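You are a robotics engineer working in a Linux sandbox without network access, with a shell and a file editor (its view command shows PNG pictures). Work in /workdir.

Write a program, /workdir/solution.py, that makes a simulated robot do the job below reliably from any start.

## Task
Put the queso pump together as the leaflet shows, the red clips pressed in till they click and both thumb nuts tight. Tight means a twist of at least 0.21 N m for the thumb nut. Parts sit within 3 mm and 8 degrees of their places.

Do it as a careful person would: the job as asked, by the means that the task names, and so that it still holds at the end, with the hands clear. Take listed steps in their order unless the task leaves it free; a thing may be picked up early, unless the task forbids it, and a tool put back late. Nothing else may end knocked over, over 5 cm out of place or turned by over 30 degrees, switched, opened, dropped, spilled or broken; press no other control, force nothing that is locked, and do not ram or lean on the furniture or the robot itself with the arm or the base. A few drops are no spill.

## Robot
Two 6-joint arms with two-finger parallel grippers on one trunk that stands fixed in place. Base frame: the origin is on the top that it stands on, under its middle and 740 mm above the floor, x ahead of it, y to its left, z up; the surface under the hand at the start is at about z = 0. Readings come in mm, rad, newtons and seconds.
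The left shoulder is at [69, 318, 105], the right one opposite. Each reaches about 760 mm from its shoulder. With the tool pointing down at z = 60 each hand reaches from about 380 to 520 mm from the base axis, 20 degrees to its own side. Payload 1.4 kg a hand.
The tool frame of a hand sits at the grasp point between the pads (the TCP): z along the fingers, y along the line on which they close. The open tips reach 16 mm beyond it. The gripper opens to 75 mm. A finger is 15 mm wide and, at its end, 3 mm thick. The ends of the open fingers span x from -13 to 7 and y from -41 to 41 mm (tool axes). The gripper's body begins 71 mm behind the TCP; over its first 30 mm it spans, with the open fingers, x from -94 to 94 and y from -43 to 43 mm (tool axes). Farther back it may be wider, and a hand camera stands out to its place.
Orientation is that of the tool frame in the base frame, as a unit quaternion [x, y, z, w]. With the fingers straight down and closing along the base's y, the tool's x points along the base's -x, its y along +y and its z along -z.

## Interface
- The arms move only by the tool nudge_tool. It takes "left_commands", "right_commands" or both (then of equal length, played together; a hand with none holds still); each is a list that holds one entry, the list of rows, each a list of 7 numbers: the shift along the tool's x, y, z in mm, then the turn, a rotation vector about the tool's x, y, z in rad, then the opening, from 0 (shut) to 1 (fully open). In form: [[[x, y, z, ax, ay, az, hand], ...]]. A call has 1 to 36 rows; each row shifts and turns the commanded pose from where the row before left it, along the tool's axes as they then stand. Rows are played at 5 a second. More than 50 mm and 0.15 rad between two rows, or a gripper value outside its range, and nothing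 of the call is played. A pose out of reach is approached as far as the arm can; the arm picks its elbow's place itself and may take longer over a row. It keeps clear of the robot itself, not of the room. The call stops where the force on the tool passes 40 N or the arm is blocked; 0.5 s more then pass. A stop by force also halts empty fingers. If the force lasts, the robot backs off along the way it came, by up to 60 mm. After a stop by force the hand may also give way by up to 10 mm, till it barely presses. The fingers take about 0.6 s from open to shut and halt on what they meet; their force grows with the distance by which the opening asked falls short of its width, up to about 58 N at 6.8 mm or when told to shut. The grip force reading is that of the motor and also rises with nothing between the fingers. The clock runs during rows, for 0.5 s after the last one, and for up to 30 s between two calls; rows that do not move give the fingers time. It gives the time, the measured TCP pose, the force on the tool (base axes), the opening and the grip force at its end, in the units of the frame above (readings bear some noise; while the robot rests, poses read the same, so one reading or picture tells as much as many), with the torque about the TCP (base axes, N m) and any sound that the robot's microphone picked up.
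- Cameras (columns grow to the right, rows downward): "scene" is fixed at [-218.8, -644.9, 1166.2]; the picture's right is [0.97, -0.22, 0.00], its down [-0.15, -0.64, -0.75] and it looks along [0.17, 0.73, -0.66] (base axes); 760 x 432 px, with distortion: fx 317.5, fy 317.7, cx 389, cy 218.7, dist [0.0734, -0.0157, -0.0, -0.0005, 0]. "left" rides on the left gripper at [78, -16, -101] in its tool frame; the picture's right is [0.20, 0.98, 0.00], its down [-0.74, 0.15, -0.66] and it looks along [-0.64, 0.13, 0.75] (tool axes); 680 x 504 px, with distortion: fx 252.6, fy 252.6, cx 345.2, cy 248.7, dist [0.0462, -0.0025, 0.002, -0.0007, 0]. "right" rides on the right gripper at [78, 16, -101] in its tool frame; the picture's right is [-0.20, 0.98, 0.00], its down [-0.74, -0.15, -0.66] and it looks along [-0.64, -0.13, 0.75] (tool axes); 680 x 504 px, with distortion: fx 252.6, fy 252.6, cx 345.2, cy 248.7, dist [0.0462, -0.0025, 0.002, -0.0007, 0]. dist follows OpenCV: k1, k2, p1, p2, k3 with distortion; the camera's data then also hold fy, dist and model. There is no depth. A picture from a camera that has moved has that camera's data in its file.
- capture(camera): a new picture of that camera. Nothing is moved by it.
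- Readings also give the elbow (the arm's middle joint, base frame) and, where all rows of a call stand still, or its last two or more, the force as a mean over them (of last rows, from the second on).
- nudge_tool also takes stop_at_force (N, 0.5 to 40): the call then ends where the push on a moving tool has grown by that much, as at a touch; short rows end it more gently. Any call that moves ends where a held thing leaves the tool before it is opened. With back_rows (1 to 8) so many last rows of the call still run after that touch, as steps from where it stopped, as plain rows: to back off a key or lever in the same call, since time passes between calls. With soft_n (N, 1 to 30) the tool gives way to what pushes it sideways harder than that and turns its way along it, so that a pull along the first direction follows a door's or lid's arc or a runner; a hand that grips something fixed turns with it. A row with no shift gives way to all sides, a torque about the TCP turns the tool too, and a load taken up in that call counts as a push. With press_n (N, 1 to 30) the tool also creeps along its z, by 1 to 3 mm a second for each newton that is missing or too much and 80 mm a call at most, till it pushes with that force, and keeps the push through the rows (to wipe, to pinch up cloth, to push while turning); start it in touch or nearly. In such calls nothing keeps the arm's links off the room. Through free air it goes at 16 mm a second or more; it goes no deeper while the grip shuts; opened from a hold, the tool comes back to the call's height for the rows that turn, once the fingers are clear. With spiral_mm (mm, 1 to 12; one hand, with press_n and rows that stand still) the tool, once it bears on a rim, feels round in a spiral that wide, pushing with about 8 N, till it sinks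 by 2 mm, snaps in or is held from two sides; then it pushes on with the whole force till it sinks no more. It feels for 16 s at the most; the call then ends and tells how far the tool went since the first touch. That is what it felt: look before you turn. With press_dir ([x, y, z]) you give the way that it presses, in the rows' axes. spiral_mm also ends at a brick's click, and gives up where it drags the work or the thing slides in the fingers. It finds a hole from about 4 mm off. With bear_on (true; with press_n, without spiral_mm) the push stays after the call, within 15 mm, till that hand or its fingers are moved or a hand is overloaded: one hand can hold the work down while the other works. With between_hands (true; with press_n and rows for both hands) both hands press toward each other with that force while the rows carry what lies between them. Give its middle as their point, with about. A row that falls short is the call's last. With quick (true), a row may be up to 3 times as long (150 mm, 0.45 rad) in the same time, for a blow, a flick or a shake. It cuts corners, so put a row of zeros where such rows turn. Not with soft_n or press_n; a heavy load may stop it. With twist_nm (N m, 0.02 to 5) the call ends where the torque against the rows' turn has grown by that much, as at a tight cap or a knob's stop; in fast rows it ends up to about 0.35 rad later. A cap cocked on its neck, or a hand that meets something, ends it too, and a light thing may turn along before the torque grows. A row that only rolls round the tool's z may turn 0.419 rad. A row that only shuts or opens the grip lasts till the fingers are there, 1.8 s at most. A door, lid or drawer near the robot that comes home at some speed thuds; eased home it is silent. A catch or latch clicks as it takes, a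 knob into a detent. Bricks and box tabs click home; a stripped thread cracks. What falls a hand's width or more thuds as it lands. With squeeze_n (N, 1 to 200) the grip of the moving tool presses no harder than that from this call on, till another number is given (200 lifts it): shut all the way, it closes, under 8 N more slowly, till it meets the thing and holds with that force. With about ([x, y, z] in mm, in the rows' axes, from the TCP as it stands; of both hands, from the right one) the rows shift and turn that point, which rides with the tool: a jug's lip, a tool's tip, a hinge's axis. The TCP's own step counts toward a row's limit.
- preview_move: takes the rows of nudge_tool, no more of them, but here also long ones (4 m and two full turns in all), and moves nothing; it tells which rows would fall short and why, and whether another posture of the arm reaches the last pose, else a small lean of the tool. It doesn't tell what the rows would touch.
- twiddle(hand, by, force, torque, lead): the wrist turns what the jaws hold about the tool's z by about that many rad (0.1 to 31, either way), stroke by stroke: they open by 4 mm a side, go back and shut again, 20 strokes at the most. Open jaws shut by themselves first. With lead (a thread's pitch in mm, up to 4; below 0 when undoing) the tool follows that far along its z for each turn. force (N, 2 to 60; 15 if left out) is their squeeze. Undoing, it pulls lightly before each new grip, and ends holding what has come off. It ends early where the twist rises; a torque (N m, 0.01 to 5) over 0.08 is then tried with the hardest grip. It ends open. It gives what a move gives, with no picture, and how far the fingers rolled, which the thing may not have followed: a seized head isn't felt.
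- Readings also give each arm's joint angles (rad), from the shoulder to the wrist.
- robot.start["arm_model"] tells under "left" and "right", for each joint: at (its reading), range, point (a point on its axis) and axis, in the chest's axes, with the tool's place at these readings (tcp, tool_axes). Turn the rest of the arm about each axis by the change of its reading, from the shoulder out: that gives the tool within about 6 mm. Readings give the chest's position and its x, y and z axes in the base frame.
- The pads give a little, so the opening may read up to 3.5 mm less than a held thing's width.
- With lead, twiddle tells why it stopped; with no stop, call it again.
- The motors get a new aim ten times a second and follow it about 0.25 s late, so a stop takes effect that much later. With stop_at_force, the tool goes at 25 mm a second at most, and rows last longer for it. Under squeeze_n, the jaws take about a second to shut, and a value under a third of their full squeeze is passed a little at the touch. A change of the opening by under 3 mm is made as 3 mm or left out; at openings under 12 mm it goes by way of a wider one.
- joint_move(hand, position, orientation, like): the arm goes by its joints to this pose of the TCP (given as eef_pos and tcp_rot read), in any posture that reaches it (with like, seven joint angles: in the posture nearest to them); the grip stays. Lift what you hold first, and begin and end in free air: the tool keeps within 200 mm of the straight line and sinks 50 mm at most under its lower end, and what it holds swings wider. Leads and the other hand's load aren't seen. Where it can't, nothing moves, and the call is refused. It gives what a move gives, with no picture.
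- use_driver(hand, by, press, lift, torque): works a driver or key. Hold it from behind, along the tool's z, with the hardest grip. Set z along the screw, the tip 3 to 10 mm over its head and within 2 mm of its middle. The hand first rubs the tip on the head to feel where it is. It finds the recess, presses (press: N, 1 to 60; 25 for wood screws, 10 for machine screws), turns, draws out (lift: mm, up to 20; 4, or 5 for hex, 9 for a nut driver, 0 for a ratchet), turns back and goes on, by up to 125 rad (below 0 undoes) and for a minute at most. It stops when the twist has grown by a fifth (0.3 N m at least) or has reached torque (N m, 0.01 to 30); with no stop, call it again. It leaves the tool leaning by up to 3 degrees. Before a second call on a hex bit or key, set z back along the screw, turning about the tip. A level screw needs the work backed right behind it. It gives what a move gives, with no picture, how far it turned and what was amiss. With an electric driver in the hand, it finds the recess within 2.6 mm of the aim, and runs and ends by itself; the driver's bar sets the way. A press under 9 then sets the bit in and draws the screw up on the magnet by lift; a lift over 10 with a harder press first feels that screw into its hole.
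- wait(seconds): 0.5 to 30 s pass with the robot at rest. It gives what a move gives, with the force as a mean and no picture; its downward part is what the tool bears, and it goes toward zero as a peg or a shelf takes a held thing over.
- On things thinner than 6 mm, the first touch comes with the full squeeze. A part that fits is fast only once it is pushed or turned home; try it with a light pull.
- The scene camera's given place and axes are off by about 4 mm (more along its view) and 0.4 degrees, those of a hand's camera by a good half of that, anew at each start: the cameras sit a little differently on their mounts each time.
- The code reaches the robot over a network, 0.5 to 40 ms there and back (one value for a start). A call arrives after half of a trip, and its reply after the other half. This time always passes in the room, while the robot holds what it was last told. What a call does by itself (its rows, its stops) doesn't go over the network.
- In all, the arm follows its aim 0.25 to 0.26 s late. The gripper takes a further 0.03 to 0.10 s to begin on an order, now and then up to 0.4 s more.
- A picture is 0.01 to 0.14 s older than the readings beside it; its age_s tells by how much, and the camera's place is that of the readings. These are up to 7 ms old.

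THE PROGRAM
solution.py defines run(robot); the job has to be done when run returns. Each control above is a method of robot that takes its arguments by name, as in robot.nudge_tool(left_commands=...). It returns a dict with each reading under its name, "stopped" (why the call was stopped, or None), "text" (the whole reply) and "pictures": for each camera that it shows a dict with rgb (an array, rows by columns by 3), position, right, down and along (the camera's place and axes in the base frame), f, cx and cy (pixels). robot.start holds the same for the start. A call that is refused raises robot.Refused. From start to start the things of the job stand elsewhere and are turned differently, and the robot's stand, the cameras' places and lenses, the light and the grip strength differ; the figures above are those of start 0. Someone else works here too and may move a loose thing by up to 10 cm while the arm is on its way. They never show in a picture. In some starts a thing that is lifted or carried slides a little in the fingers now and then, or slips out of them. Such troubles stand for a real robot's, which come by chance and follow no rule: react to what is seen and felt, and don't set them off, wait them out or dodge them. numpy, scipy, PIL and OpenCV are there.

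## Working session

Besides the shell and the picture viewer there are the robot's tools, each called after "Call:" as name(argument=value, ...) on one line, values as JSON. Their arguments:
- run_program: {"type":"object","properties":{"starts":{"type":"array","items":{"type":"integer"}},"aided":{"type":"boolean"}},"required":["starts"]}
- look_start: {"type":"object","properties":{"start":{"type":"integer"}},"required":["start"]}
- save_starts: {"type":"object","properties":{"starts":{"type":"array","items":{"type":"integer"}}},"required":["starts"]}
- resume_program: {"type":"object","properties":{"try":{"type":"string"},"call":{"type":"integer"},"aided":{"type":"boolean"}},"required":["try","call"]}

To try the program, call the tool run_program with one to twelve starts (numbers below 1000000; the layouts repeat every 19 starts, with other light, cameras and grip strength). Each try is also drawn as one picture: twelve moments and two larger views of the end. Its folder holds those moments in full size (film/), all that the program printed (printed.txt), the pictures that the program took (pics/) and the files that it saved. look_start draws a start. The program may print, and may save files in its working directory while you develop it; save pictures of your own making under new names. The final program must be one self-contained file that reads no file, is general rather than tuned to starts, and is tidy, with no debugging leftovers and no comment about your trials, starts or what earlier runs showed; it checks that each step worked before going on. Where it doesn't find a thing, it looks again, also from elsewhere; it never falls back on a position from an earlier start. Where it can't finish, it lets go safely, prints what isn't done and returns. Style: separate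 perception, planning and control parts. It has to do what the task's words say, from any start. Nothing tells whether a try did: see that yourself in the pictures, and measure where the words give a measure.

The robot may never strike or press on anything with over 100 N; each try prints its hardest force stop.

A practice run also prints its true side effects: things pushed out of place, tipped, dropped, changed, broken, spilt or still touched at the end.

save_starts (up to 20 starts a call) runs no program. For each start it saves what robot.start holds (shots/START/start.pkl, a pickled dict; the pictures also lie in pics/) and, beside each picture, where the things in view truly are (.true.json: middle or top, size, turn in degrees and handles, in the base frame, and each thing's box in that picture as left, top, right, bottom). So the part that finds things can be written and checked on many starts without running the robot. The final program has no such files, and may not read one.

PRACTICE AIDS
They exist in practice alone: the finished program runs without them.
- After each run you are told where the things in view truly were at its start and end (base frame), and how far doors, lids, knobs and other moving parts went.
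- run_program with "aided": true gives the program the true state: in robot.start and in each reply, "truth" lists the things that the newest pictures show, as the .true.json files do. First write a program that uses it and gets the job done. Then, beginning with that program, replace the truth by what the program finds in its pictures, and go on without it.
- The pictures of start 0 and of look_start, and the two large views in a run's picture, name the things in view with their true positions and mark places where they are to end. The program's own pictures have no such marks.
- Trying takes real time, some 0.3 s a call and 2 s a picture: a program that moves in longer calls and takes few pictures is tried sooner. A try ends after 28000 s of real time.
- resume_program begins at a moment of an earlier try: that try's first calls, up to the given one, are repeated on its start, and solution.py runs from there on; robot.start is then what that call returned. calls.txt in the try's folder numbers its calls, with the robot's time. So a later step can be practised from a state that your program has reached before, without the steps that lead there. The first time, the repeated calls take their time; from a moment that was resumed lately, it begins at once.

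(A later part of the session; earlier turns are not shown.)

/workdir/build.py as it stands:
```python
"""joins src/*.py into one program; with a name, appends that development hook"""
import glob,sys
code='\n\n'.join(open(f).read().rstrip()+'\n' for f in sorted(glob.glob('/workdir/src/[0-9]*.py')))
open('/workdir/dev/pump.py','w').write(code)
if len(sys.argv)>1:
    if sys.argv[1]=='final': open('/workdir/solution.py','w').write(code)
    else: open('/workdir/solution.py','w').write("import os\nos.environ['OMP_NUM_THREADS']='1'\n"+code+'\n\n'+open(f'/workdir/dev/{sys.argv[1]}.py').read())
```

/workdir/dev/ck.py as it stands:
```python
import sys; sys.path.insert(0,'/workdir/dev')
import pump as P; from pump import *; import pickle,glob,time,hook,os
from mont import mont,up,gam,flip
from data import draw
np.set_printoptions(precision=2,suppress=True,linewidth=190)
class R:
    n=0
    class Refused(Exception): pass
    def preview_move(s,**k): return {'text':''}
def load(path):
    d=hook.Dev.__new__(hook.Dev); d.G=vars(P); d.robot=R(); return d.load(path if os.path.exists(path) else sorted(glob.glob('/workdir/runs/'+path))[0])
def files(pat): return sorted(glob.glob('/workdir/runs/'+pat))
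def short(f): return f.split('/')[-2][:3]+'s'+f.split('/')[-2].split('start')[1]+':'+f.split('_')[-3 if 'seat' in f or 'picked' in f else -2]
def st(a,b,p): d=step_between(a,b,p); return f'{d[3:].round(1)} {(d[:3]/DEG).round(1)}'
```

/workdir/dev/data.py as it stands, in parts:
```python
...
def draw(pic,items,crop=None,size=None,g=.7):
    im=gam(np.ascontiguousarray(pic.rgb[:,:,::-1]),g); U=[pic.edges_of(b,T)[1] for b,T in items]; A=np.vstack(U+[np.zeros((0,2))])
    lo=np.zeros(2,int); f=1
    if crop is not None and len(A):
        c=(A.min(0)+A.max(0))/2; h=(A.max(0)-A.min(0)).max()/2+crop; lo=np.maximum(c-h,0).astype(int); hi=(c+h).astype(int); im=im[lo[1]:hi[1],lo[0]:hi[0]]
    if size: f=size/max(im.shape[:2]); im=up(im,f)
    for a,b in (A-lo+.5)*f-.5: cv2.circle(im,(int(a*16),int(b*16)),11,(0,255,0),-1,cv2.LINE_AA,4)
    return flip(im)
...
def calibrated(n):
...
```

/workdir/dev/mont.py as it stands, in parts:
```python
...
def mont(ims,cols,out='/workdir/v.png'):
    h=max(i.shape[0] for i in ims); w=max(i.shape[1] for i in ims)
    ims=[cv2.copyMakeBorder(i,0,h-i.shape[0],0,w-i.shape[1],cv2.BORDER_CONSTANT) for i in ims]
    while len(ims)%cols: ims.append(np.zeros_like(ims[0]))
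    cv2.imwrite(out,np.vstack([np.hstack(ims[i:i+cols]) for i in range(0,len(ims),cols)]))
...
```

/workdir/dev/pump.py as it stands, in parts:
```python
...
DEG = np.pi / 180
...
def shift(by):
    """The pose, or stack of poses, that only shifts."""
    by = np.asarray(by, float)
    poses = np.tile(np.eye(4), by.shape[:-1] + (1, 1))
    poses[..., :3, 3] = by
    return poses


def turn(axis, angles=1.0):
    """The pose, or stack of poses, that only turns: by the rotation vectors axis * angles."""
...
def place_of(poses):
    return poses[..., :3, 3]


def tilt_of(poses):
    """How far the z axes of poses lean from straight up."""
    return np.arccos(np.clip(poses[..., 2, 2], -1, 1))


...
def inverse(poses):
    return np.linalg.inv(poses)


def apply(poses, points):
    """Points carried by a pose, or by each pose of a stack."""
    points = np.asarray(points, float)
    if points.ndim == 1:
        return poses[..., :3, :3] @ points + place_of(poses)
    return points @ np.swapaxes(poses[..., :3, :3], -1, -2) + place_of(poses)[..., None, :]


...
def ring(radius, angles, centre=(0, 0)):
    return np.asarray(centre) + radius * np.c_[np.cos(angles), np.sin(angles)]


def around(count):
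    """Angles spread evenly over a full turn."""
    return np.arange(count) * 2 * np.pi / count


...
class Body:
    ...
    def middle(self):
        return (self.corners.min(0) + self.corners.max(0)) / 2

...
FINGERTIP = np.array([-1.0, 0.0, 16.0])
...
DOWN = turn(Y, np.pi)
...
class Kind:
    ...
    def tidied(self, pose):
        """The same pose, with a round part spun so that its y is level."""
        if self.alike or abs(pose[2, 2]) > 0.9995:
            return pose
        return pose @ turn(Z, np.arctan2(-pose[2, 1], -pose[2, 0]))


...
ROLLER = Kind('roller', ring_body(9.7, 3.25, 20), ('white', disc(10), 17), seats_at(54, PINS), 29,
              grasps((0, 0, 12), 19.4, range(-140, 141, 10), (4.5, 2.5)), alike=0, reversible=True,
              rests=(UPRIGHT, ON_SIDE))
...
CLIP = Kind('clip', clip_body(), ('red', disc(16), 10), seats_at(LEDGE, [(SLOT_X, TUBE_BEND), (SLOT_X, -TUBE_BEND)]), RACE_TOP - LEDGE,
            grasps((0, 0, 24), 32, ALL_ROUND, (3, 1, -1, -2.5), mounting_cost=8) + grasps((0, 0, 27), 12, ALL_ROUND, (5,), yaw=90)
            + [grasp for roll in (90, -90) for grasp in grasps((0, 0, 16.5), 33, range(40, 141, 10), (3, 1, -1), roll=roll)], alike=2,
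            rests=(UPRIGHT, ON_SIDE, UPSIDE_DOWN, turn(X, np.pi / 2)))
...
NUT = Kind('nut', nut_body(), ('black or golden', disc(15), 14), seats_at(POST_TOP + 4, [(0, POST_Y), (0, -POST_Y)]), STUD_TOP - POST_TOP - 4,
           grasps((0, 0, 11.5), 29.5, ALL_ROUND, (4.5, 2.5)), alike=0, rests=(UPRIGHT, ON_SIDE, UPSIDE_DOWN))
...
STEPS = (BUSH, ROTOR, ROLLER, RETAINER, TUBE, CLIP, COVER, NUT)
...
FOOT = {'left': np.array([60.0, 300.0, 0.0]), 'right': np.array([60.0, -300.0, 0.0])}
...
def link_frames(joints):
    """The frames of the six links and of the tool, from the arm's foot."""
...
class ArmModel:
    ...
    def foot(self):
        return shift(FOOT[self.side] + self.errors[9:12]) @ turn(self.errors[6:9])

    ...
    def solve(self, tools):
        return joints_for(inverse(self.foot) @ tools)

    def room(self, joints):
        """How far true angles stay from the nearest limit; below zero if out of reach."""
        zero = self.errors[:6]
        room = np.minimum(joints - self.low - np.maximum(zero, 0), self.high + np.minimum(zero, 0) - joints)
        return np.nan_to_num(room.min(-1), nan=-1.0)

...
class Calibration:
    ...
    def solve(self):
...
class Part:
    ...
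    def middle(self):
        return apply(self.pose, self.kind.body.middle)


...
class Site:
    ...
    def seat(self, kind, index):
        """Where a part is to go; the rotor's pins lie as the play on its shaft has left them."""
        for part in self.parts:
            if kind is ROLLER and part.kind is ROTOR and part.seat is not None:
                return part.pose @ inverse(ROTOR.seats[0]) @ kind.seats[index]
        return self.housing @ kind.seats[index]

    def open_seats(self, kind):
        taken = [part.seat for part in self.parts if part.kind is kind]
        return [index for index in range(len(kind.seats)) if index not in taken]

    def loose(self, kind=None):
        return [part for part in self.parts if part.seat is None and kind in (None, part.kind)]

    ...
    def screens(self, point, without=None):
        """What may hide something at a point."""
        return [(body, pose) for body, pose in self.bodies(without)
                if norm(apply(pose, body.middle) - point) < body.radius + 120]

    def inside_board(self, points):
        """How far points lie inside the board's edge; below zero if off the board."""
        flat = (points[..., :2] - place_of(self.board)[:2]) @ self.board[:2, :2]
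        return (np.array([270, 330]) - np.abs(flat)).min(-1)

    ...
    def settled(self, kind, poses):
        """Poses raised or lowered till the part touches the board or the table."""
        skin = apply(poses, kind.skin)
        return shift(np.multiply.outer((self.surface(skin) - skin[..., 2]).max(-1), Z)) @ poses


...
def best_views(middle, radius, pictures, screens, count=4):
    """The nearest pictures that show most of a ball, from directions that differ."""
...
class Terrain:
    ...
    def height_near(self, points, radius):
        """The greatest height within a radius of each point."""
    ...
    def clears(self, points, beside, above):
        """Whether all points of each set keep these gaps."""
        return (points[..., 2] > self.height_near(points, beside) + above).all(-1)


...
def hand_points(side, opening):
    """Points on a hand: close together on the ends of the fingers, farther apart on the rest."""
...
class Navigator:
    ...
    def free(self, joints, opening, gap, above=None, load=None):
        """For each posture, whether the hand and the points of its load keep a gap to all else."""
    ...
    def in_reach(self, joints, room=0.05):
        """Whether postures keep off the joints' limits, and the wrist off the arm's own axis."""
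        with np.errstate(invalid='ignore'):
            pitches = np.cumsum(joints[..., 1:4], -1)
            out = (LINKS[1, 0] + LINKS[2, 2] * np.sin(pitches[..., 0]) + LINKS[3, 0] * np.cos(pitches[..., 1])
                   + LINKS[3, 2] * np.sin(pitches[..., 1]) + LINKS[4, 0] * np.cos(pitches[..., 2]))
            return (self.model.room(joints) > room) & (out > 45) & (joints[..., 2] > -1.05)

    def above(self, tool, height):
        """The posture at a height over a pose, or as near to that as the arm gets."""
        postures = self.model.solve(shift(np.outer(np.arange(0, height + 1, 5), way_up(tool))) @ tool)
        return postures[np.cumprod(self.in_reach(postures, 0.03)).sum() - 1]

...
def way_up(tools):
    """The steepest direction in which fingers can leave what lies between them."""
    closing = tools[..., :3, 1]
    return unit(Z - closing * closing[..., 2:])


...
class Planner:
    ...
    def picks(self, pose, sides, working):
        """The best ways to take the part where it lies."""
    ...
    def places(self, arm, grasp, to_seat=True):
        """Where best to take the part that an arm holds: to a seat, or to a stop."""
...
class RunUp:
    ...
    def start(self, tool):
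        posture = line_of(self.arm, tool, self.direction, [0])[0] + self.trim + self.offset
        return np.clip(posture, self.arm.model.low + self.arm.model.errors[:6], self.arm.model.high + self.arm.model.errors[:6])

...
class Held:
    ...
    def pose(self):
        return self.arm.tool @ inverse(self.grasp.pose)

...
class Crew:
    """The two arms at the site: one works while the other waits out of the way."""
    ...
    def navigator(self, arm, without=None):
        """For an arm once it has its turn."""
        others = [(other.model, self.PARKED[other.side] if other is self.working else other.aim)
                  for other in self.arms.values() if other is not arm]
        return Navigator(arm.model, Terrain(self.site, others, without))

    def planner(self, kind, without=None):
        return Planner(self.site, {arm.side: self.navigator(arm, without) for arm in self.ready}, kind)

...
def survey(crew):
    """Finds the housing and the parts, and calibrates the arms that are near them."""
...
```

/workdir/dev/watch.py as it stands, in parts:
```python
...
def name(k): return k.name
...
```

```bash
cd /workdir; cat > dev/lay.py <<'E'
"""all 19 layouts as (crew) for offline planning"""
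from ck import *
import data
KINDS={k.name:k for k in STEPS}
def crew_of(n):
    f=files(f'0[1-9]*_start{n}/ck_*survey.pkl')
    if f and n!=6:
        job=load(f[-1]); return job.crew,job.pictures
    arms,pics,H,B,L,parts=data.calibrated(n); site=Site(B,H,True); found=pickle.load(open(f'/tmp/parts{n}.pkl','rb'))
    site.heaps=found[-1][1]; site.parts=[Part(KINDS[k],p) for k,p in found[:-1]]
    r=R(); r.start=pickle.load(open(f'/workdir/shots/{n}/start.pkl','rb')); crew=Crew(r,site)
    for s in sorted({p.arm.side for p in pics}):
        a=crew.arms[s]; a.model=arms[s]; a.aim=Crew.PARKED[s]; crew.ready.append(a); crew.working=a
    return crew,pics
E
cat > dev/t_plan.py <<'E'
from lay import *
lean=lambda T:180-tilt_of(T)/DEG
for n in [int(a) for a in sys.argv[1:]] or range(19):
    crew,_=crew_of(n); site=crew.site; t0=time.time(); line=f'{n}'
    for a in crew.ready: a.aim=Crew.PARKED[a.side]
    def route(arm,q,opening,load=None):
        try: crew.navigator(arm,part).route(Crew.PARKED[arm.side],q,opening,load); return ''
        except Setback: return 'NOPATH'
    for kind in STEPS:
        line+=' |'+kind.name[:3]
        while site.loose(kind):
            part=site.loose(kind)[0]; line+=' '
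            for hop in range(6):
                pl=crew.planner(kind,part); rs=sorted(pl.picks(part.pose,None,crew.working),key=lambda r:r.cost)
                if not rs: line+=f'NOPICK{part.middle.round()}t{tilt_of(part.pose)/DEG:.0f}'; part.seat=site.open_seats(kind)[0]; part.pose=site.seat(kind,part.seat); break
                r=rs[0]; arm=crew.arms[r.side]; crew.working=arm; ds=pl.places(arm,r.grasp); d=ds[0]; load=apply(inverse(r.grasp.pose),kind.skin)
                line+=(f'{r.cost:.0f}' if hop==0 else '>')+(r.side[0].upper() if len(crew.ready)>1 else ':')+f'{lean(r.tool):.0f}/{lean(d.tool):.0f}'+('!' if r.opening-r.grasp.width<10 else '')
                line+=route(arm,crew.navigator(arm).above(r.tool,45),r.opening)+route(arm,crew.navigator(arm).above(d.tool,20+kind.entry*(d.seat is not None)),r.grasp.width,load).lower()
                part.pose,part.seat=d.pose,d.seat
                if d.seat is not None: break
            else: line+='LOOP'; part.seat=site.open_seats(kind)[0]
    print(line,f'{time.time()-t0:.0f}s',flush=True)
E
python3 build.py; cat dev/both.sh; export OMP_NUM_THREADS=1; (python3 dev/t_plan.py 0 1 2 3 4 5 6 8 9 10 >/tmp/a.txt 2>&1 & python3 dev/t_plan.py 7 11 12 13 14 15 16 17 18 > /tmp/b.txt 2>&1; wait); cat /tmp/a.txt /tmp/b.txt
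```

```text
#!/bin/bash
# runs a test script on all collected layouts, on two cores
rm -f /tmp/v0.png /tmp/v7.png
(OMP_NUM_THREADS=1 python3 $1 0 1 2 3 4 5 6 > /tmp/o1 2>&1 &  OMP_NUM_THREADS=1 python3 $1 7 8 9 10 12 16 17 >/tmp/o2 2>&1; wait); cat /tmp/o1 /tmp/o2
python3 - <<'F'
import cv2,numpy as np,os
a=[cv2.imread(f) for f in ('/tmp/v0.png','/tmp/v7.png') if os.path.exists(f)]
if a: w=max(x.shape[1] for x in a); cv2.imwrite('/workdir/v.png',np.vstack([np.pad(x,((0,0),(0,w-x.shape[1]),(0,0))) for x in a]))
F
0 |bus 2:24/10 |rot 1:10/10 |rol 1:11/10 1:11/10 1:0/0 7:40/50>:10/10 |ret 1:10/10 |tub 1:10/10 |cli 11:0/0>:40/50>:10/10 NOPICK[166. 250.  10.]t90 |cov 1:10/10 |nut 1:10/10 15:40/50!>:40/50>:10/10 10s
1 |bus 2L10/10 |rot 1L20/20 |rol 1L10/10 1R10/10 2R10/10 3R30/30 |ret 2L10/10 |tub 1L0/0 |cli 8R40/50>R10/10 11R17/10>R40/50>R10/10 |cov 1R10/10 |nut 1R10/10 1R20/20 13s
2 |bus 7:3/40>:0/0 |rot 1:10/10 |rol 1:11/10 1:10/10 1:10/10 1:10/10 |ret 6:14/40 |tub 4:0/0>:0/0 |cli 11:0/0>:40/50NOPATH>:0/0 10:0/0>:40/50nopath>:0/0 |cov 1:10/10 |nut NOPICK[133. 228.   8.]t0 16:0/0>:40/50>:40/50>:10/10 17s
3 |bus 2:10/10 |rot 1:10/10 |rol 1:3/0 1:10/10 1:0/0 |ret 1:10/10 |tub 4:20/20>:0/0 |cli 11:0/0>:40/50>:0/0 15:20/20!>:40/50>:0/0 |cov 1:10/10 |nut 1:10/10 1:10/10 9s
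4 |bus 2:0/0 |rot 1:10/10 |rol 1:10/10 6:40/50>:10/10 7:40/50>:10/10 10:10/10>:50/40>:0/0 |ret 1:10/10 |tub 5:20/20>:0/0 |cli 11:10/10>:40/50>:0/0 12:19/10>:40/50>:0/0 |cov 1:10/10 |nut 8:23/50!>:10/10 6:14/40 13s
5 |bus 3R10/10 |rot 1R20/20 |rol 1R10/10 1R10/10 5L20/20 2R10/10 |ret 2L10/10 |tub 4L10/10>L0/0 |cli 8R40/50>L10/10 13R9/20!>R40/50>R10/10 |cov 1R10/10 |nut 1R10/10 7R23/50>R20/20 17s
6 |bus 2:0/0 |rot 1:10/10 |rol 1:10/10 1:10/10 1:10/10 1:0/0 |ret 2:7/20 |tub 1:0/0 |cli 8:40/50>:10/10 8:40/50>:10/10 |cov 1:0/0 |nut 1:10/10 1:10/10 6s
8 |bus 3:0/0 |rot 1:11/10 |rol 5:1/0! 1:10/10 1:0/0 2:20/20 |ret 1:10/10 |tub 1:0/0 |cli 9:40/50>:10/10 9:10/10>:50/40>:0/0 |cov 1:10/10 |nut 1:10/10 1:10/10 7s
9 |bus 2:0/0 |rot 1:10/10 |rol 1:10/10 1:10/10 1:10/10 1:0/0 |ret 1:10/10 |tub 1:0/0 |cli 13:30/30!>:40/50>:0/0 11:0/0>:40/50>:0/0 |cov 1:10/10 |nut 1:10/10 1:10/10 9s
10 |bus 2:0/0 |rot 1:10/10 |rol 1:11/10 1:10/10 1:0/0 2:0/0NOPATH |ret 1:10/10 |tub 1:0/0 |cli NOPICK[140. 292.   8.]t77 11:0/0>:40/50>:0/0 |cov 1:10/10 |nut 1:10/10 1:10/10 8s
7 |bus 3L10/10 |rot 1L20/20 |rol 1R10/10 2L20/20 2R10/10 15L15/0>L40/50>R10/10 |ret 2L20/20 |tub 2L0/0 |cli 11L10/10>L40/50>L10/10 NOPICK[ 332. -388.   11.]t91 |cov 2R20/20 |nut 1R10/10 1R20/20 15s
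11 |bus 2:0/0 |rot 1:10/10 |rol 2:10/10 1:10/10 1:0/0 1:9/10 |ret 1:18/10 |tub 1:0/0 |cli 11:0/0>:40/50>:0/0 1:0/0 |cov 1:10/10 |nut 1:10/10 1:10/10 6s
12 |bus 3L11/20 |rot 1L20/20 |rol 1L10/10 2R10/10 2R10/10 8R40/50>R20/20 |ret 1R10/10 |tub 2L0/0 |cli 11L0/0NOPATH>L40/50>R10/10 11R10/10>L40/50>R10/10 |cov 1R10/10 |nut 1R10/10 2R30/20NOPATH 21s
13 |bus 2:0/0 |rot 1:10/10 |rol NOPICK[119.  91.   0.]t1 1:10/10 1:0/0 11:14/10>:50/40>:10/10 |ret 1:10/10 |tub 1:0/0 |cli 13:1/0>:40/50>:10/10 NOPICK[147. 349.  11.]t74 |cov 1:10/10 |nut 1:10/10 1:0/0 8s
14 |bus 2:10/10 |rot 1:10/10 |rol 1:10/10 1:10/10 1:0/0 8:40/50>:10/10 |ret 1:10/10 |tub 1:0/0 |cli NOPICK[193. 349.  17.]t90 1:0/0 |cov 1:10/10 |nut 1:10/10 1:10/10 5s
15 |bus 2:0/0 |rot 1:10/10 |rol 1:10/10 1:10/10 1:0/0 7:40/50>:10/10 |ret 1:12/10 |tub 4:10/10>:0/0 |cli 11:0/0>:40/50>:10/10 11:0/0>:40/50>:0/0 |cov 1:10/10 |nut 1:10/10 1:10/10 10s
16 |bus 4L0/1 |rot 1L9/10 |rol 1L10/10 1R10/10 NOPICK[ 164. -278.   10.]t0 3L10/10 |ret 1L10/10 |tub 1L1/1 |cli 12R0/0>R40/50>R0/1 12R10/10>R40/50>R10/11 |cov 1R19/20 |nut 7R51/40 2R30/20 17s
17 |bus 3:0/1 |rot 1:10/11 |rol 1:0/1 1:10/11 1:0/1 1:3/1 |ret 1:10/11 |tub 1:0/1 |cli 11:0/0>:40/50>:10/11 11:0/0>:40/50>:0/1 |cov 1:10/11 |nut 1:10/11 2:20/21 9s
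18 |bus 2:0/0 |rot 1:10/10 |rol 1:10/10 1:10/10 1:0/0 1:10/10 |ret 1:10/10 |tub 1:6/0 |cli NOPICK[174. 359.  17.]t90 14:17/20!>:40/50>:0/0 |cov 1:10/10 |nut 1:10/10 1:10/10 7s
```

```bash
cd /workdir; cat > dev/t_why.py <<'E'
from lay import *
CASES={0:(CLIP,166,250),2:(NUT,133,228),10:(CLIP,140,292),7:(CLIP,332,-388),13:(ROLLER,119,91),113:(CLIP,147,349),14:(CLIP,193,349),16:(ROLLER,164,-278),18:(CLIP,174,359)}
ims=[]
for n,(kind,x,y) in CASES.items():
    crew,pics=crew_of(n%100); site=crew.site; part=min(site.loose(kind),key=lambda p:norm(p.middle[:2]-(x,y)))
    for k in STEPS[:STEPS.index(kind)]:
        for i,p in enumerate(site.loose(k)): p.seat=i; p.pose=site.housing@k.seats[i]
    arm=min(crew.ready,key=lambda a:norm(FOOT[a.side]-part.middle)); crew.working=arm; nav=crew.navigator(arm,part); m=nav.model
    poses=kind.tidied(part.pose)@kind.symmetries; G=np.array([g.pose for g in kind.grasps]); tools=(poses[:,None]@G).reshape(-1,4,4); W=np.tile([g.width for g in kind.grasps],len(poses))
    lean=np.pi-tilt_of(tools); tip=np.arcsin(np.abs(tools[:,2,1]).clip(0,1)); ok=(lean<62*DEG)&(tip<40*DEG); tools,W=tools[ok],W[ok]
    q=m.solve(tools); r=m.room(q)>.05; r2=nav.in_reach(q); r3=r2&nav.in_reach(m.solve(shift(25*way_up(tools))@tools))
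    c=np.zeros(5,int); T=nav.terrain
    for qq,w in zip(q[r3],W[r3]):
        fr=[m.foot@f for f in link_frames(qq)]; ends,rest=hand_points(m.side,round(w+5))
        wrist=np.stack([apply(fr[2],(150,0,40)),place_of(fr[3]),place_of(fr[4]),apply(fr[4],(0,0,55))])
        u=apply(inverse(fr[1])@fr[6],rest[::3]); u[:,2]-=np.clip(u[:,2],0,264)
        f=[T.clears(wrist,42,40),T.clears(apply(fr[6],rest),7,2.3),T.clears(apply(fr[6],ends),1,.3),norm(u,axis=1).min()>42.5]
        c+=np.array(f+[all(f)])
    print(n,kind.name,part.middle.round(1),'foot',place_of(m.foot).round(),'in board',site.inside_board(part.middle).round(),'tools',len(tools),'room',r.sum(),'reach',r2.sum(),'rise',r3.sum(),'wrist/rest/ends/upper/all',c)
    v=best_views(part.middle,20,pics,site.screens(part.middle,part),1)
    ims+=[draw(p,[(kind.body,part.pose)],70,300) for p in v]
mont(ims,5)
E
OMP_NUM_THREADS=1 python3 dev/t_why.py
```

```text
0 clip [165.7 249.9   9.9] foot [ 57. 300.   2.] in board -9.0 tools 142 room 88 reach 83 rise 83 wrist/rest/ends/upper/all [61  9  8 17  0]
2 nut [132.5 228.3   7.7] foot [ 62. 300.  -3.] in board -27.0 tools 624 room 393 reach 383 rise 369 wrist/rest/ends/upper/all [245   4 121 112   0]
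10 clip [140.  291.8   8.2] foot [ 61. 300.  -2.] in board -18.0 tools 156 room 100 reach 78 rise 72 wrist/rest/ends/upper/all [48  5  8  1  0]
7 clip [ 331.8 -388.2   10.7] foot [  57. -302.    3.] in board -9.0 tools 142 room 51 reach 51 rise 34 wrist/rest/ends/upper/all [18 18  0 34  0]
13 roller [118.9  91.1   0.4] foot [ 62. 300.  -3.] in board -39.0 tools 912 room 507 reach 507 rise 485 wrist/rest/ends/upper/all [307 155   0 485   0]
113 clip [146.5 348.8  11.3] foot [ 62. 300.  -3.] in board -10.0 tools 156 room 94 reach 84 rise 73 wrist/rest/ends/upper/all [62  4 41  4  0]
14 clip [192.7 348.7  16.5] foot [ 59. 300.   0.] in board 31.0 tools 170 room 117 reach 117 rise 114 wrist/rest/ends/upper/all [98  0 18 90  0]
16 roller [ 164.4 -278.1    9.6] foot [  80. -298.    2.] in board -14.0 tools 912 room 517 reach 500 rise 492 wrist/rest/ends/upper/all [290 187  99 108   0]
18 clip [173.8 359.2  16.6] foot [ 62. 300.  -2.] in board 17.0 tools 170 room 120 reach 120 rise 116 wrist/rest/ends/upper/all [103   6  41  52   0]
```

View /workdir/v.png

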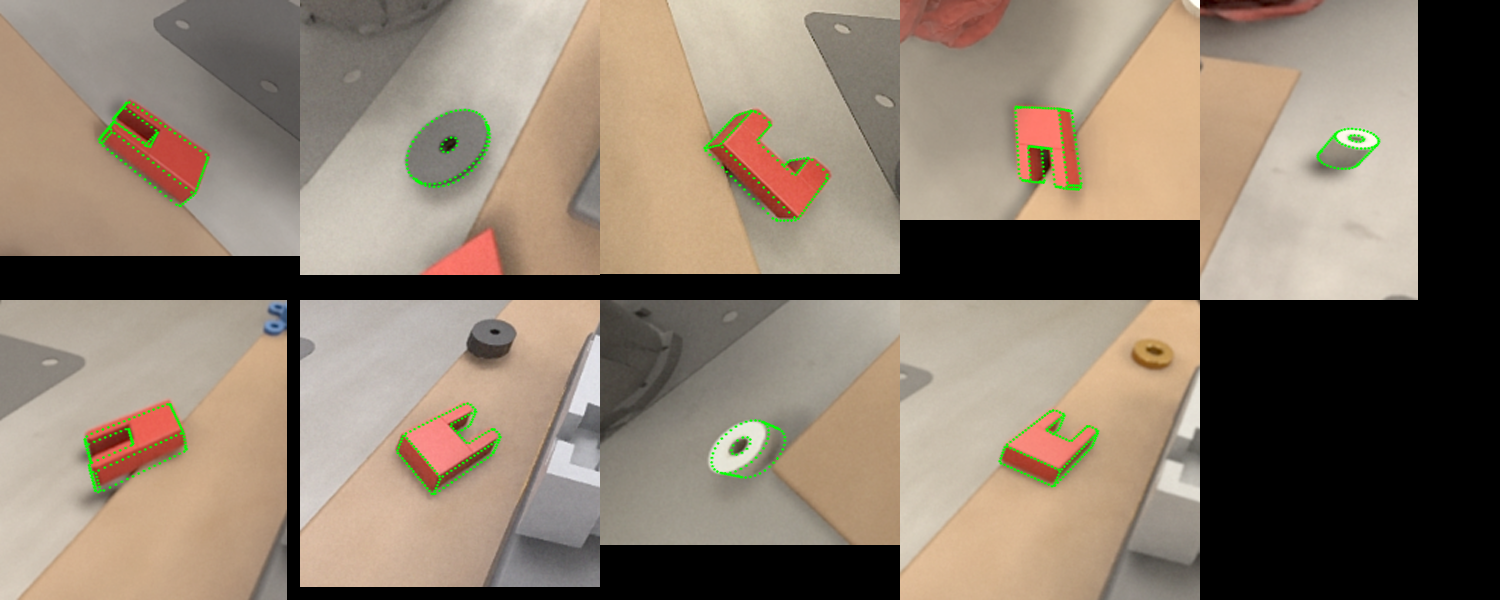

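```bash
cd /workdir; cat > dev/t_why2.py <<'E'
from lay import *
CASES={0:(CLIP,166,250),2:(NUT,133,228),10:(CLIP,140,292),7:(CLIP,332,-388),13:(ROLLER,119,91),113:(CLIP,147,349),14:(CLIP,193,349),16:(ROLLER,164,-278),18:(CLIP,174,359)}
def count(nav,tools,W,mg):
    m=nav.model; T=nav.terrain
    lean=np.pi-tilt_of(tools); tip=np.arcsin(np.abs(tools[:,2,1]).clip(0,1)); ok=(lean<62*DEG)&(tip<40*DEG); tools,W=tools[ok],W[ok]
    q=m.solve(tools); r3=nav.in_reach(q)&nav.in_reach(m.solve(shift(25*way_up(tools))@tools)); c=0
    for w in np.unique(W):
        s=r3&(W==w)
        if not s.any(): continue
        fr=[m.foot@f for f in link_frames(q[s])]; ends,rest=hand_points(m.side,round(w+7))
        wrist=np.stack([apply(fr[2],(150,0,40)),place_of(fr[3]),place_of(fr[4]),apply(fr[4],(0,0,55))],1)
        u=apply(inverse(fr[1])@fr[6],rest[::3]); u[...,2]-=np.clip(u[...,2],0,264)
        c+=(T.clears(wrist,42,40)&T.clears(apply(fr[6],rest),mg,1)&T.clears(apply(fr[6],ends),1,.3)&(norm(u,axis=-1).min(-1)>42.5)).sum()
    return c
for n,(kind,x,y) in CASES.items():
  line=f'{n} {kind.name}'
  for early in (0,1):
    crew,pics=crew_of(n%100); site=crew.site; part=min(site.loose(kind),key=lambda p:norm(p.middle[:2]-(x,y)))
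    part.pose=site.settled(kind,part.pose)
    for k in STEPS[:STEPS.index(kind)*(1-early)]:
        for i,p in enumerate(site.loose(k)): p.seat=i; p.pose=site.housing@k.seats[i]
    arm=min(crew.ready,key=lambda a:norm(FOOT[a.side]-part.middle)); crew.working=arm; nav=crew.navigator(arm,part)
    poses=kind.tidied(part.pose)@kind.symmetries; G=np.array([g.pose for g in kind.grasps]); tools=(poses[:,None]@G).reshape(-1,4,4); W=np.tile([g.width for g in kind.grasps],len(poses))
    def var(axis,angles): return np.vstack([tools@shift(FINGERTIP)@turn(axis,a*DEG)@shift(-FINGERTIP) for a in angles]),np.tile(W+4,len(angles))
    def varz(angles): return np.vstack([shift(part.middle)@turn(Z,a*DEG)@shift(-part.middle)@tools for a in angles]),np.tile(W+8,len(angles))
    line+=f' | z{part.middle[2]:.0f} '+' '.join(f'{nm} {count(nav,*t,7)}/{count(nav,*t,2)}' for nm,t in (('plain',(tools,W)),('tw15',varz((-15,15))),('tw30',varz((-30,30))),('r10',var(X,(-10,10))),('r20',var(X,(-20,20)))))
  print(line)
E
OMP_NUM_THREADS=1 python3 dev/t_why2.py
```

```text
0 clip | z14 plain 4/4 tw15 2/3 tw30 5/5 r10 3/3 r20 0/0 | z14 plain 4/4 tw15 3/3 tw30 5/5 r10 3/3 r20 0/0
2 nut | z9 plain 0/0 tw15 0/0 tw30 0/0 r10 2/4 r20 0/0 | z9 plain 4/4 tw15 12/12 tw30 12/12 r10 24/30 r20 6/6
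10 clip | z12 plain 0/0 tw15 0/0 tw30 0/0 r10 0/0 r20 0/0 | z12 plain 0/0 tw15 0/0 tw30 0/0 r10 0/3 r20 0/0
7 clip | z14 plain 5/5 tw15 12/12 tw30 20/20 r10 43/44 r20 73/73 | z14 plain 5/5 tw15 12/12 tw30 20/20 r10 43/44 r20 73/73
13 roller | z10 plain 164/177 tw15 330/353 tw30 323/345 r10 276/297 r20 173/197 | z10 plain 164/177 tw15 330/353 tw30 323/345 r10 276/297 r20 173/197
113 clip | z14 plain 0/0 tw15 0/0 tw30 0/0 r10 0/0 r20 0/0 | z14 plain 0/0 tw15 0/0 tw30 0/0 r10 0/0 r20 0/0
14 clip | z18 plain 0/9 tw15 0/0 tw30 0/0 r10 0/3 r20 0/0 | z18 plain 11/15 tw15 10/27 tw30 0/9 r10 3/13 r20 0/0
16 roller | z10 plain 0/0 tw15 0/0 tw30 0/0 r10 0/0 r20 4/4 | z10 plain 0/0 tw15 0/0 tw30 0/0 r10 0/0 r20 4/4
18 clip | z18 plain 0/2 tw15 0/7 tw30 3/7 r10 4/5 r20 4/20 | z18 plain 12/12 tw15 23/57 tw30 30/46 r10 22/29 r20 20/20
```

```bash
cd /workdir; cat > dev/t_why3.py <<'E'
from lay import *
CASES={10:(CLIP,140,292),113:(CLIP,147,349),16:(ROLLER,164,-278),2:(NUT,133,228)}
for n,(kind,x,y) in CASES.items():
    crew,pics=crew_of(n%100); site=crew.site; part=min(site.loose(kind),key=lambda p:norm(p.middle[:2]-(x,y)))
    part.pose=site.settled(kind,part.pose)
    for k in STEPS[:STEPS.index(kind)]:
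        for i,p in enumerate(site.loose(k)): p.seat=i; p.pose=site.housing@k.seats[i]
    arm=min(crew.ready,key=lambda a:norm(FOOT[a.side]-part.middle)); crew.working=arm; nav=crew.navigator(arm,part); m=nav.model; T=nav.terrain
    print(n,kind.name,part.middle.round(),'axes',part.pose[:3,:3].T.round(2).tolist(),'housing',place_of(site.housing).round())
    # closed tips around the part
    turns=np.vstack([turn(Z,around(24))@DOWN]+[turn(Z,w)@turn(Y,l*DEG)@turn(Z,around(24))@DOWN for l in (10,20,30,40,50) for w in around(12)])
    out=[]
    for a in around(12):
        p=np.r_[ring(28 if kind is CLIP else 20,[a],part.middle[:2])[0],0]; p[2]=T.height_near(p[None],8)[0]+4
        tools=shift(p)@turns@shift(-FINGERTIP); q=m.solve(tools); ok=nav.in_reach(q); ok[ok]=nav.free(q[ok],4,1,.3); out.append(ok.sum())
    print('  tips',out)
    poses=kind.tidied(part.pose)@kind.symmetries; G=np.array([g.pose for g in kind.grasps]); tools=(poses[:,None]@G).reshape(-1,4,4); W=np.tile([g.width for g in kind.grasps],len(poses))
    lean=np.pi-tilt_of(tools); tip=np.arcsin(np.abs(tools[:,2,1]).clip(0,1)); ok=(lean<75*DEG)&(tip<40*DEG); tools,W=tools[ok],W[ok]; q=m.solve(tools); ok=nav.in_reach(q); rows=[]
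    for qq,w,t in zip(q[ok],W[ok],tools[ok]):
        fr=[m.foot@f for f in link_frames(qq)]; ends,rest=hand_points(m.side,round(w+5))
        wrist=np.stack([apply(fr[2],(150,0,40)),place_of(fr[3]),place_of(fr[4]),apply(fr[4],(0,0,55))])
        u=apply(inverse(fr[1])@fr[6],rest[::3]); u[:,2]-=np.clip(u[:,2],0,264)
        pr=apply(fr[6],rest); v=T.height_near(pr,1)-pr[:,2]; pe=apply(fr[6],ends)
        e=[(T.height_near(wrist,42)+40-wrist[:,2]).max(),v.max(),(T.height_near(pe,1)-pe[:,2]).max(),42-norm(u,axis=1).min()]
        rows.append((np.maximum(e,0).sum(),np.round(e),(qq/DEG).round(),pr[v.argmax()].round(),rest[v.argmax()].round(),w))
    for r in sorted(rows,key=lambda r:r[0])[:4]: print('  ',*r[1:])
E
OMP_NUM_THREADS=1 python3 dev/t_why3.py
```

```text
10 clip [140. 292.  12.] axes [[0.31, 0.01, -0.95], [-0.69, 0.69, -0.21], [0.66, 0.72, 0.22]] housing [325. 354.  12.]
  tips [np.int64(73), np.int64(53), np.int64(54), np.int64(4), np.int64(2), np.int64(1), np.int64(0), np.int64(8), np.int64(27), np.int64(43), np.int64(141), np.int64(110)]
   [-73. -10.  -2.  16.] [ 30. -43.  64.  63. -11. -16.] [ 94. 328.  65.] [ 10.  46. -50.] 32
   [-57.  -8.  -7.  16.] [ 33. -28.  60.  64. -13. -10.] [209. 380.  92.] [-94.  -3. -73.] 32
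   [-54. -10.  -4.  16.] [ 33. -28.  60.  63. -13. -11.] [238. 346.  96.] [-92. -48. -71.] 32
   [-56. -12.  -6.  16.] [ 33. -28.  60.  64. -13. -10.] [238. 347.  98.] [-92. -48. -71.] 32
113 clip [147. 349.  14.] axes [[-0.4, 0.01, 0.92], [0.64, -0.72, 0.29], [0.66, 0.7, 0.27]] housing [326. 354.  12.]
  tips [np.int64(105), np.int64(120), np.int64(158), np.int64(43), np.int64(48), np.int64(14), np.int64(6), np.int64(5), np.int64(5), np.int64(2), np.int64(42), np.int64(68)]
   [-80.   1.  -7.  20.] [-20. -29.  62.  63.  19.  21.] [213. 306.  83.] [-63.  33. -60.] 33
   [-78.   3.  -5.  19.] [-20. -29.  63.  63.  19.  21.] [213. 307.  81.] [-63.  33. -60.] 33
   [-76.   5.  -4.  19.] [-19. -29.  63.  62.  19.  21.] [213. 308.  79.] [-63.  33. -60.] 33
   [-102.    8.   -8.   19.] [-14. -44.  65.  64.  15.  30.] [ 98. 309.  67.] [ 10. -46. -50.] 33
16 roller [ 164. -278.   10.] axes [[0.91, -0.41, -0.0], [0.41, 0.91, -0.0], [0.0, -0.0, 1.0]] housing [228.  82.  12.]
  tips [np.int64(237), np.int64(210), np.int64(225), np.int64(67), np.int64(84), np.int64(57), np.int64(41), np.int64(44), np.int64(58), np.int64(85), np.int64(132), np.int64(52)]
   [-108.  -28.    2.    0.] [-8. -8. 53. 64.  6. 16.] [ 218. -271.   41.] [-34.  28. -30.] 19.4
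   [-49. -20.   3.   0.] [-10.   4.  48.  66.   8.  13.] [ 222. -273.   33.] [-34.  28. -30.] 19.4
   [-106.  -26.    4.    0.] [-8. -8. 53. 63.  6. 16.] [ 217. -271.   40.] [-34.  28. -30.] 19.4
   [-119.  -36.    1.    3.] [ -5. -21.  57.  62.   4.  19.] [ 213. -269.   49.] [-34.  28. -30.] 19.4
2 nut [133. 228.   9.] axes [[0.93, 0.37, -0.0], [-0.37, 0.93, 0.0], [0.0, 0.0, 1.0]] housing [282. 281.  12.]
  tips [np.int64(91), np.int64(13), np.int64(9), np.int64(4), np.int64(1), np.int64(3), np.int64(5), np.int64(12), np.int64(24), np.int64(51), np.int64(44), np.int64(25)]
   [-33.  -4.   0.  -3.] [-49.  21.  37.  73.   1.   3.] [243. 158.  16.] [-92.  46. -71.] 29.5
   [-35.  -6.   1.  -3.] [-49.  21.  36.  74.   1.   3.] [244. 157.  18.] [-92.  46. -71.] 29.5
   [-50.   1.  -8.  -2.] [-40. -39.  62.  60.   4. -32.] [210. 225. 113.] [-94.   8. -73.] 29.5
   [-37.  -7.  -5.   3.] [-32. -38.  62.  69. -21.  96.] [ 96. 236.  62.] [-34. -34. -30.] 29.5
```

```bash
cd /workdir; for p in "15 158 170" "15 184 195" "18 186 198" "11 258 268"; do set -- $p; echo "== $1"; awk -v a=$2 -v b=$3 '{n=substr($1,2)+0} n>=a&&n<=b' runs/015_start$1/log.txt | grep -v -e joints -e housing | cut -c1-130 | tail -9; done; echo; awk '{n=substr($1,2)+0} n>=575&&n<=640' runs/015_start11/log.txt | grep -v -e joints -e housing | cut -c1-130; sed -n '590,598p' runs/015_start11/calls.txt | cut -c1-250
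```

```text
== 15
[160 292s]  follow_held 0.94/132 0.95/132 [-0.1  0.   0.1] [-0.2  0.1  0. ]deg w 17.8 ov31
[162 296s]   run () tip miss [-0.1 -0.8  0.4] [ 0.4 -0.1  0.2]deg F [-0.2  1.9  0.6]
[163 296s]  follow_held 0.95/132 0.95/132 [-0.  0.  0.] [-0.2  0.   0. ]deg w 17.8 ov32
[165 302s]   run (11.5,) tip miss [ 1.6  0.9 -7. ] [ 0.2 -0.3  0.1]deg F [1.4 1.3 7. ]
[166 304s]   run (34.5,) tip miss [ 2.   0.3 -9.1] [ 0.5 -2.7  0. ]deg F [-1.7 -0.2 21.1]
[167 308s]   wiggle (3,) [311.5 327.5 114.6] F [-2.7  0.3 18.5]
[168 312s]   wiggle (5,) [312.4 327.3 114.7] F [-3.  -0.2 17.6]
[169 317s]   wiggle (7,) [312.9 326.9 114.7] F [-4.2  1.  16.6]
[169 317s] !! roller: it sticks 23 mm above its seat
== 15
[185 338s]  follow_held 0.79/129 0.77/126 [-0.1  0.   0.1] [ 0.  0. -0.]deg w 17.4 ov37
[187 342s]   run () tip miss [-0.9  0.3 -0.9] [0.2 0.  0.2]deg F [-0.7  0.   0.4]
[188 342s]  follow_held 0.80/129 0.79/129 [-0.  -0.   0.1] [-0.   0.1  0. ]deg w 17.4 ov38
[190 347s]   run (11.5,) tip miss [ 1.  -0.2 -7.8] [-0.3 -0.3  0. ]deg F [1.  1.2 4.2]
[191 349s]   run (34.5,) tip miss [ 0.9 -0.8 -9. ] [ 0.1 -2.5 -0. ]deg F [-1.7 -0.2 20.7]
[192 354s]   wiggle (3,) [311.  325.6 114.7] F [-3.4 -0.3 16.7]
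[193 358s]   wiggle (5,) [311.3 325.7 114.8] F [-4.5  0.7 15.9]
[194 362s]   wiggle (7,) [311.8 325.7 115. ] F [-4.1  0.4 16.6]
[194 362s] !! roller: it sticks 24 mm above its seat
== 18
[188 335s]  follow_held 0.85/138 0.86/136 [ 0.2 -0.  -0. ] [0. 0. 0.]deg w 17.7 ov40
[190 339s]   run () tip miss [-0.1  0.6  0.3] [-0.1 -0.1 -0.2]deg F [-0.1 -0.1  0.8]
[191 339s]  follow_held 0.81/138 0.82/136 [ 0.1 -0.  -0.1] [0.  0.1 0. ]deg w 17.7 ov41
[193 344s]   run (11.5,) tip miss [ 1.9  1.2 -7.4] [ 0.3 -0.5 -0.1]deg F [0.8 0.7 4. ]
[194 346s]   run (34.5,) tip miss [ 7.1 -0.6 -9.2] [-0.4 -3.9  0.3]deg F [-4.4  1.7 16. ]
[195 351s]   wiggle (3,) [317.8 367.7 113.5] F [-5.3  2.7 13.3]
[196 355s]   wiggle (5,) [320.5 367.7 112.6] F [-7.3  4.3 13.5]
[197 359s]   wiggle (7,) [319.4 368.1 109.3] F [-6.1  3.4 11.4]
[197 359s] !! roller: it sticks 19 mm above its seat
== 11
[259 434s]   run () tip miss [-0.1  0.7  0.6] [ 0.2 -0.2 -0. ]deg F [ 0.  -0.7  1.4]
[260 434s]  follow_held 0.87/144 0.87/144 [-0. -0.  0.] [-0.  0. -0.]deg w 17.9 ov62
[262 439s]   run (11.5,) tip miss [ 1.5  0.8 -7. ] [ 0.  -0.6  0.1]deg F [1.  0.1 6.3]
[263 443s]   wiggle (3,) [340.  332.5 111. ] F [0.8 0.9 0.1]
[264 445s]   run (32.5,) tip miss [  0.5   0.8 -22.4] [ 0.9 -0.4 -0.1]deg F [-0.6  0.8 10.7]
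[265 450s]   wiggle (3,) [340.4 332.  102.5] F [-1.7  1.7  7.9]
[266 454s]   wiggle (5,) [340.2 332.1 102.5] F [-3.3  0.5  7.3]
[267 458s]   wiggle (7,) [340.4 331.9 102.4] F [-3.3  1.1  6.8]
[267 458s] !! roller: it sticks 8 mm above its seat

[578 1023s]   twist 0.06 span 180
[582 1037s]   twist 0.06 span 180
[586 1051s]   twist 0.03 span 180
[590 1065s]   twist 0.15 span 180
[594 1077s]   reply stopped in row 12 (left hand): the held thing left the tool; the commanded pose is now the measured one {}
[596 1079s] !! nut: the left arm was stopped: stopped in row 12 (left hand): the held thing left the tool; the commanded pose is n
[602 1089s]  land miss [ 0.6  0.9 -1.2]
[604 1096s]   reply stopped in row 19 (left hand): the held thing left the tool; the commanded pose is now the measured one {}
[606 1098s] !! nut: the left arm was stopped: stopped in row 19 (left hand): the held thing left the tool; the commanded pose is n
[611 1108s]  land miss [ 0.2  0.7 -0.8]
[613 1116s]   reply stopped in row 24 (left hand): the held thing left the tool; the commanded pose is now the measured one {}
[615 1118s] !! nut: the left arm was stopped: stopped in row 24 (left hand): the held thing left the tool; the commanded pose is n
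[622 1133s]  land miss [-0.   1.2  1. ]
[624 1140s]   twist 0.51 span 180
[633 1154s]   tighten True
[638 1160s]  at seat nut 0.88/657 [ 1.   0.6 -0.1] [-0.1 -0.5  1.2]deg ['ov129', 'ov130']
[638 1160s] DONE nut
[639 1160s] choose nut left cost 1.4 seat 0 w 30/42 at [118. 236.  22.] lean 10
590 1064.9 s nudge_tool
591 1066.0 s nudge_tool
592 1071.7 s nudge_tool
593 1073.4 s nudge_tool
594 1077.1 s nudge_tool
595 1078.2 s nudge_tool
596 1079.0 s joint_move
597 1080.4 s nudge_tool
598 1081.6 s nudge_tool
```

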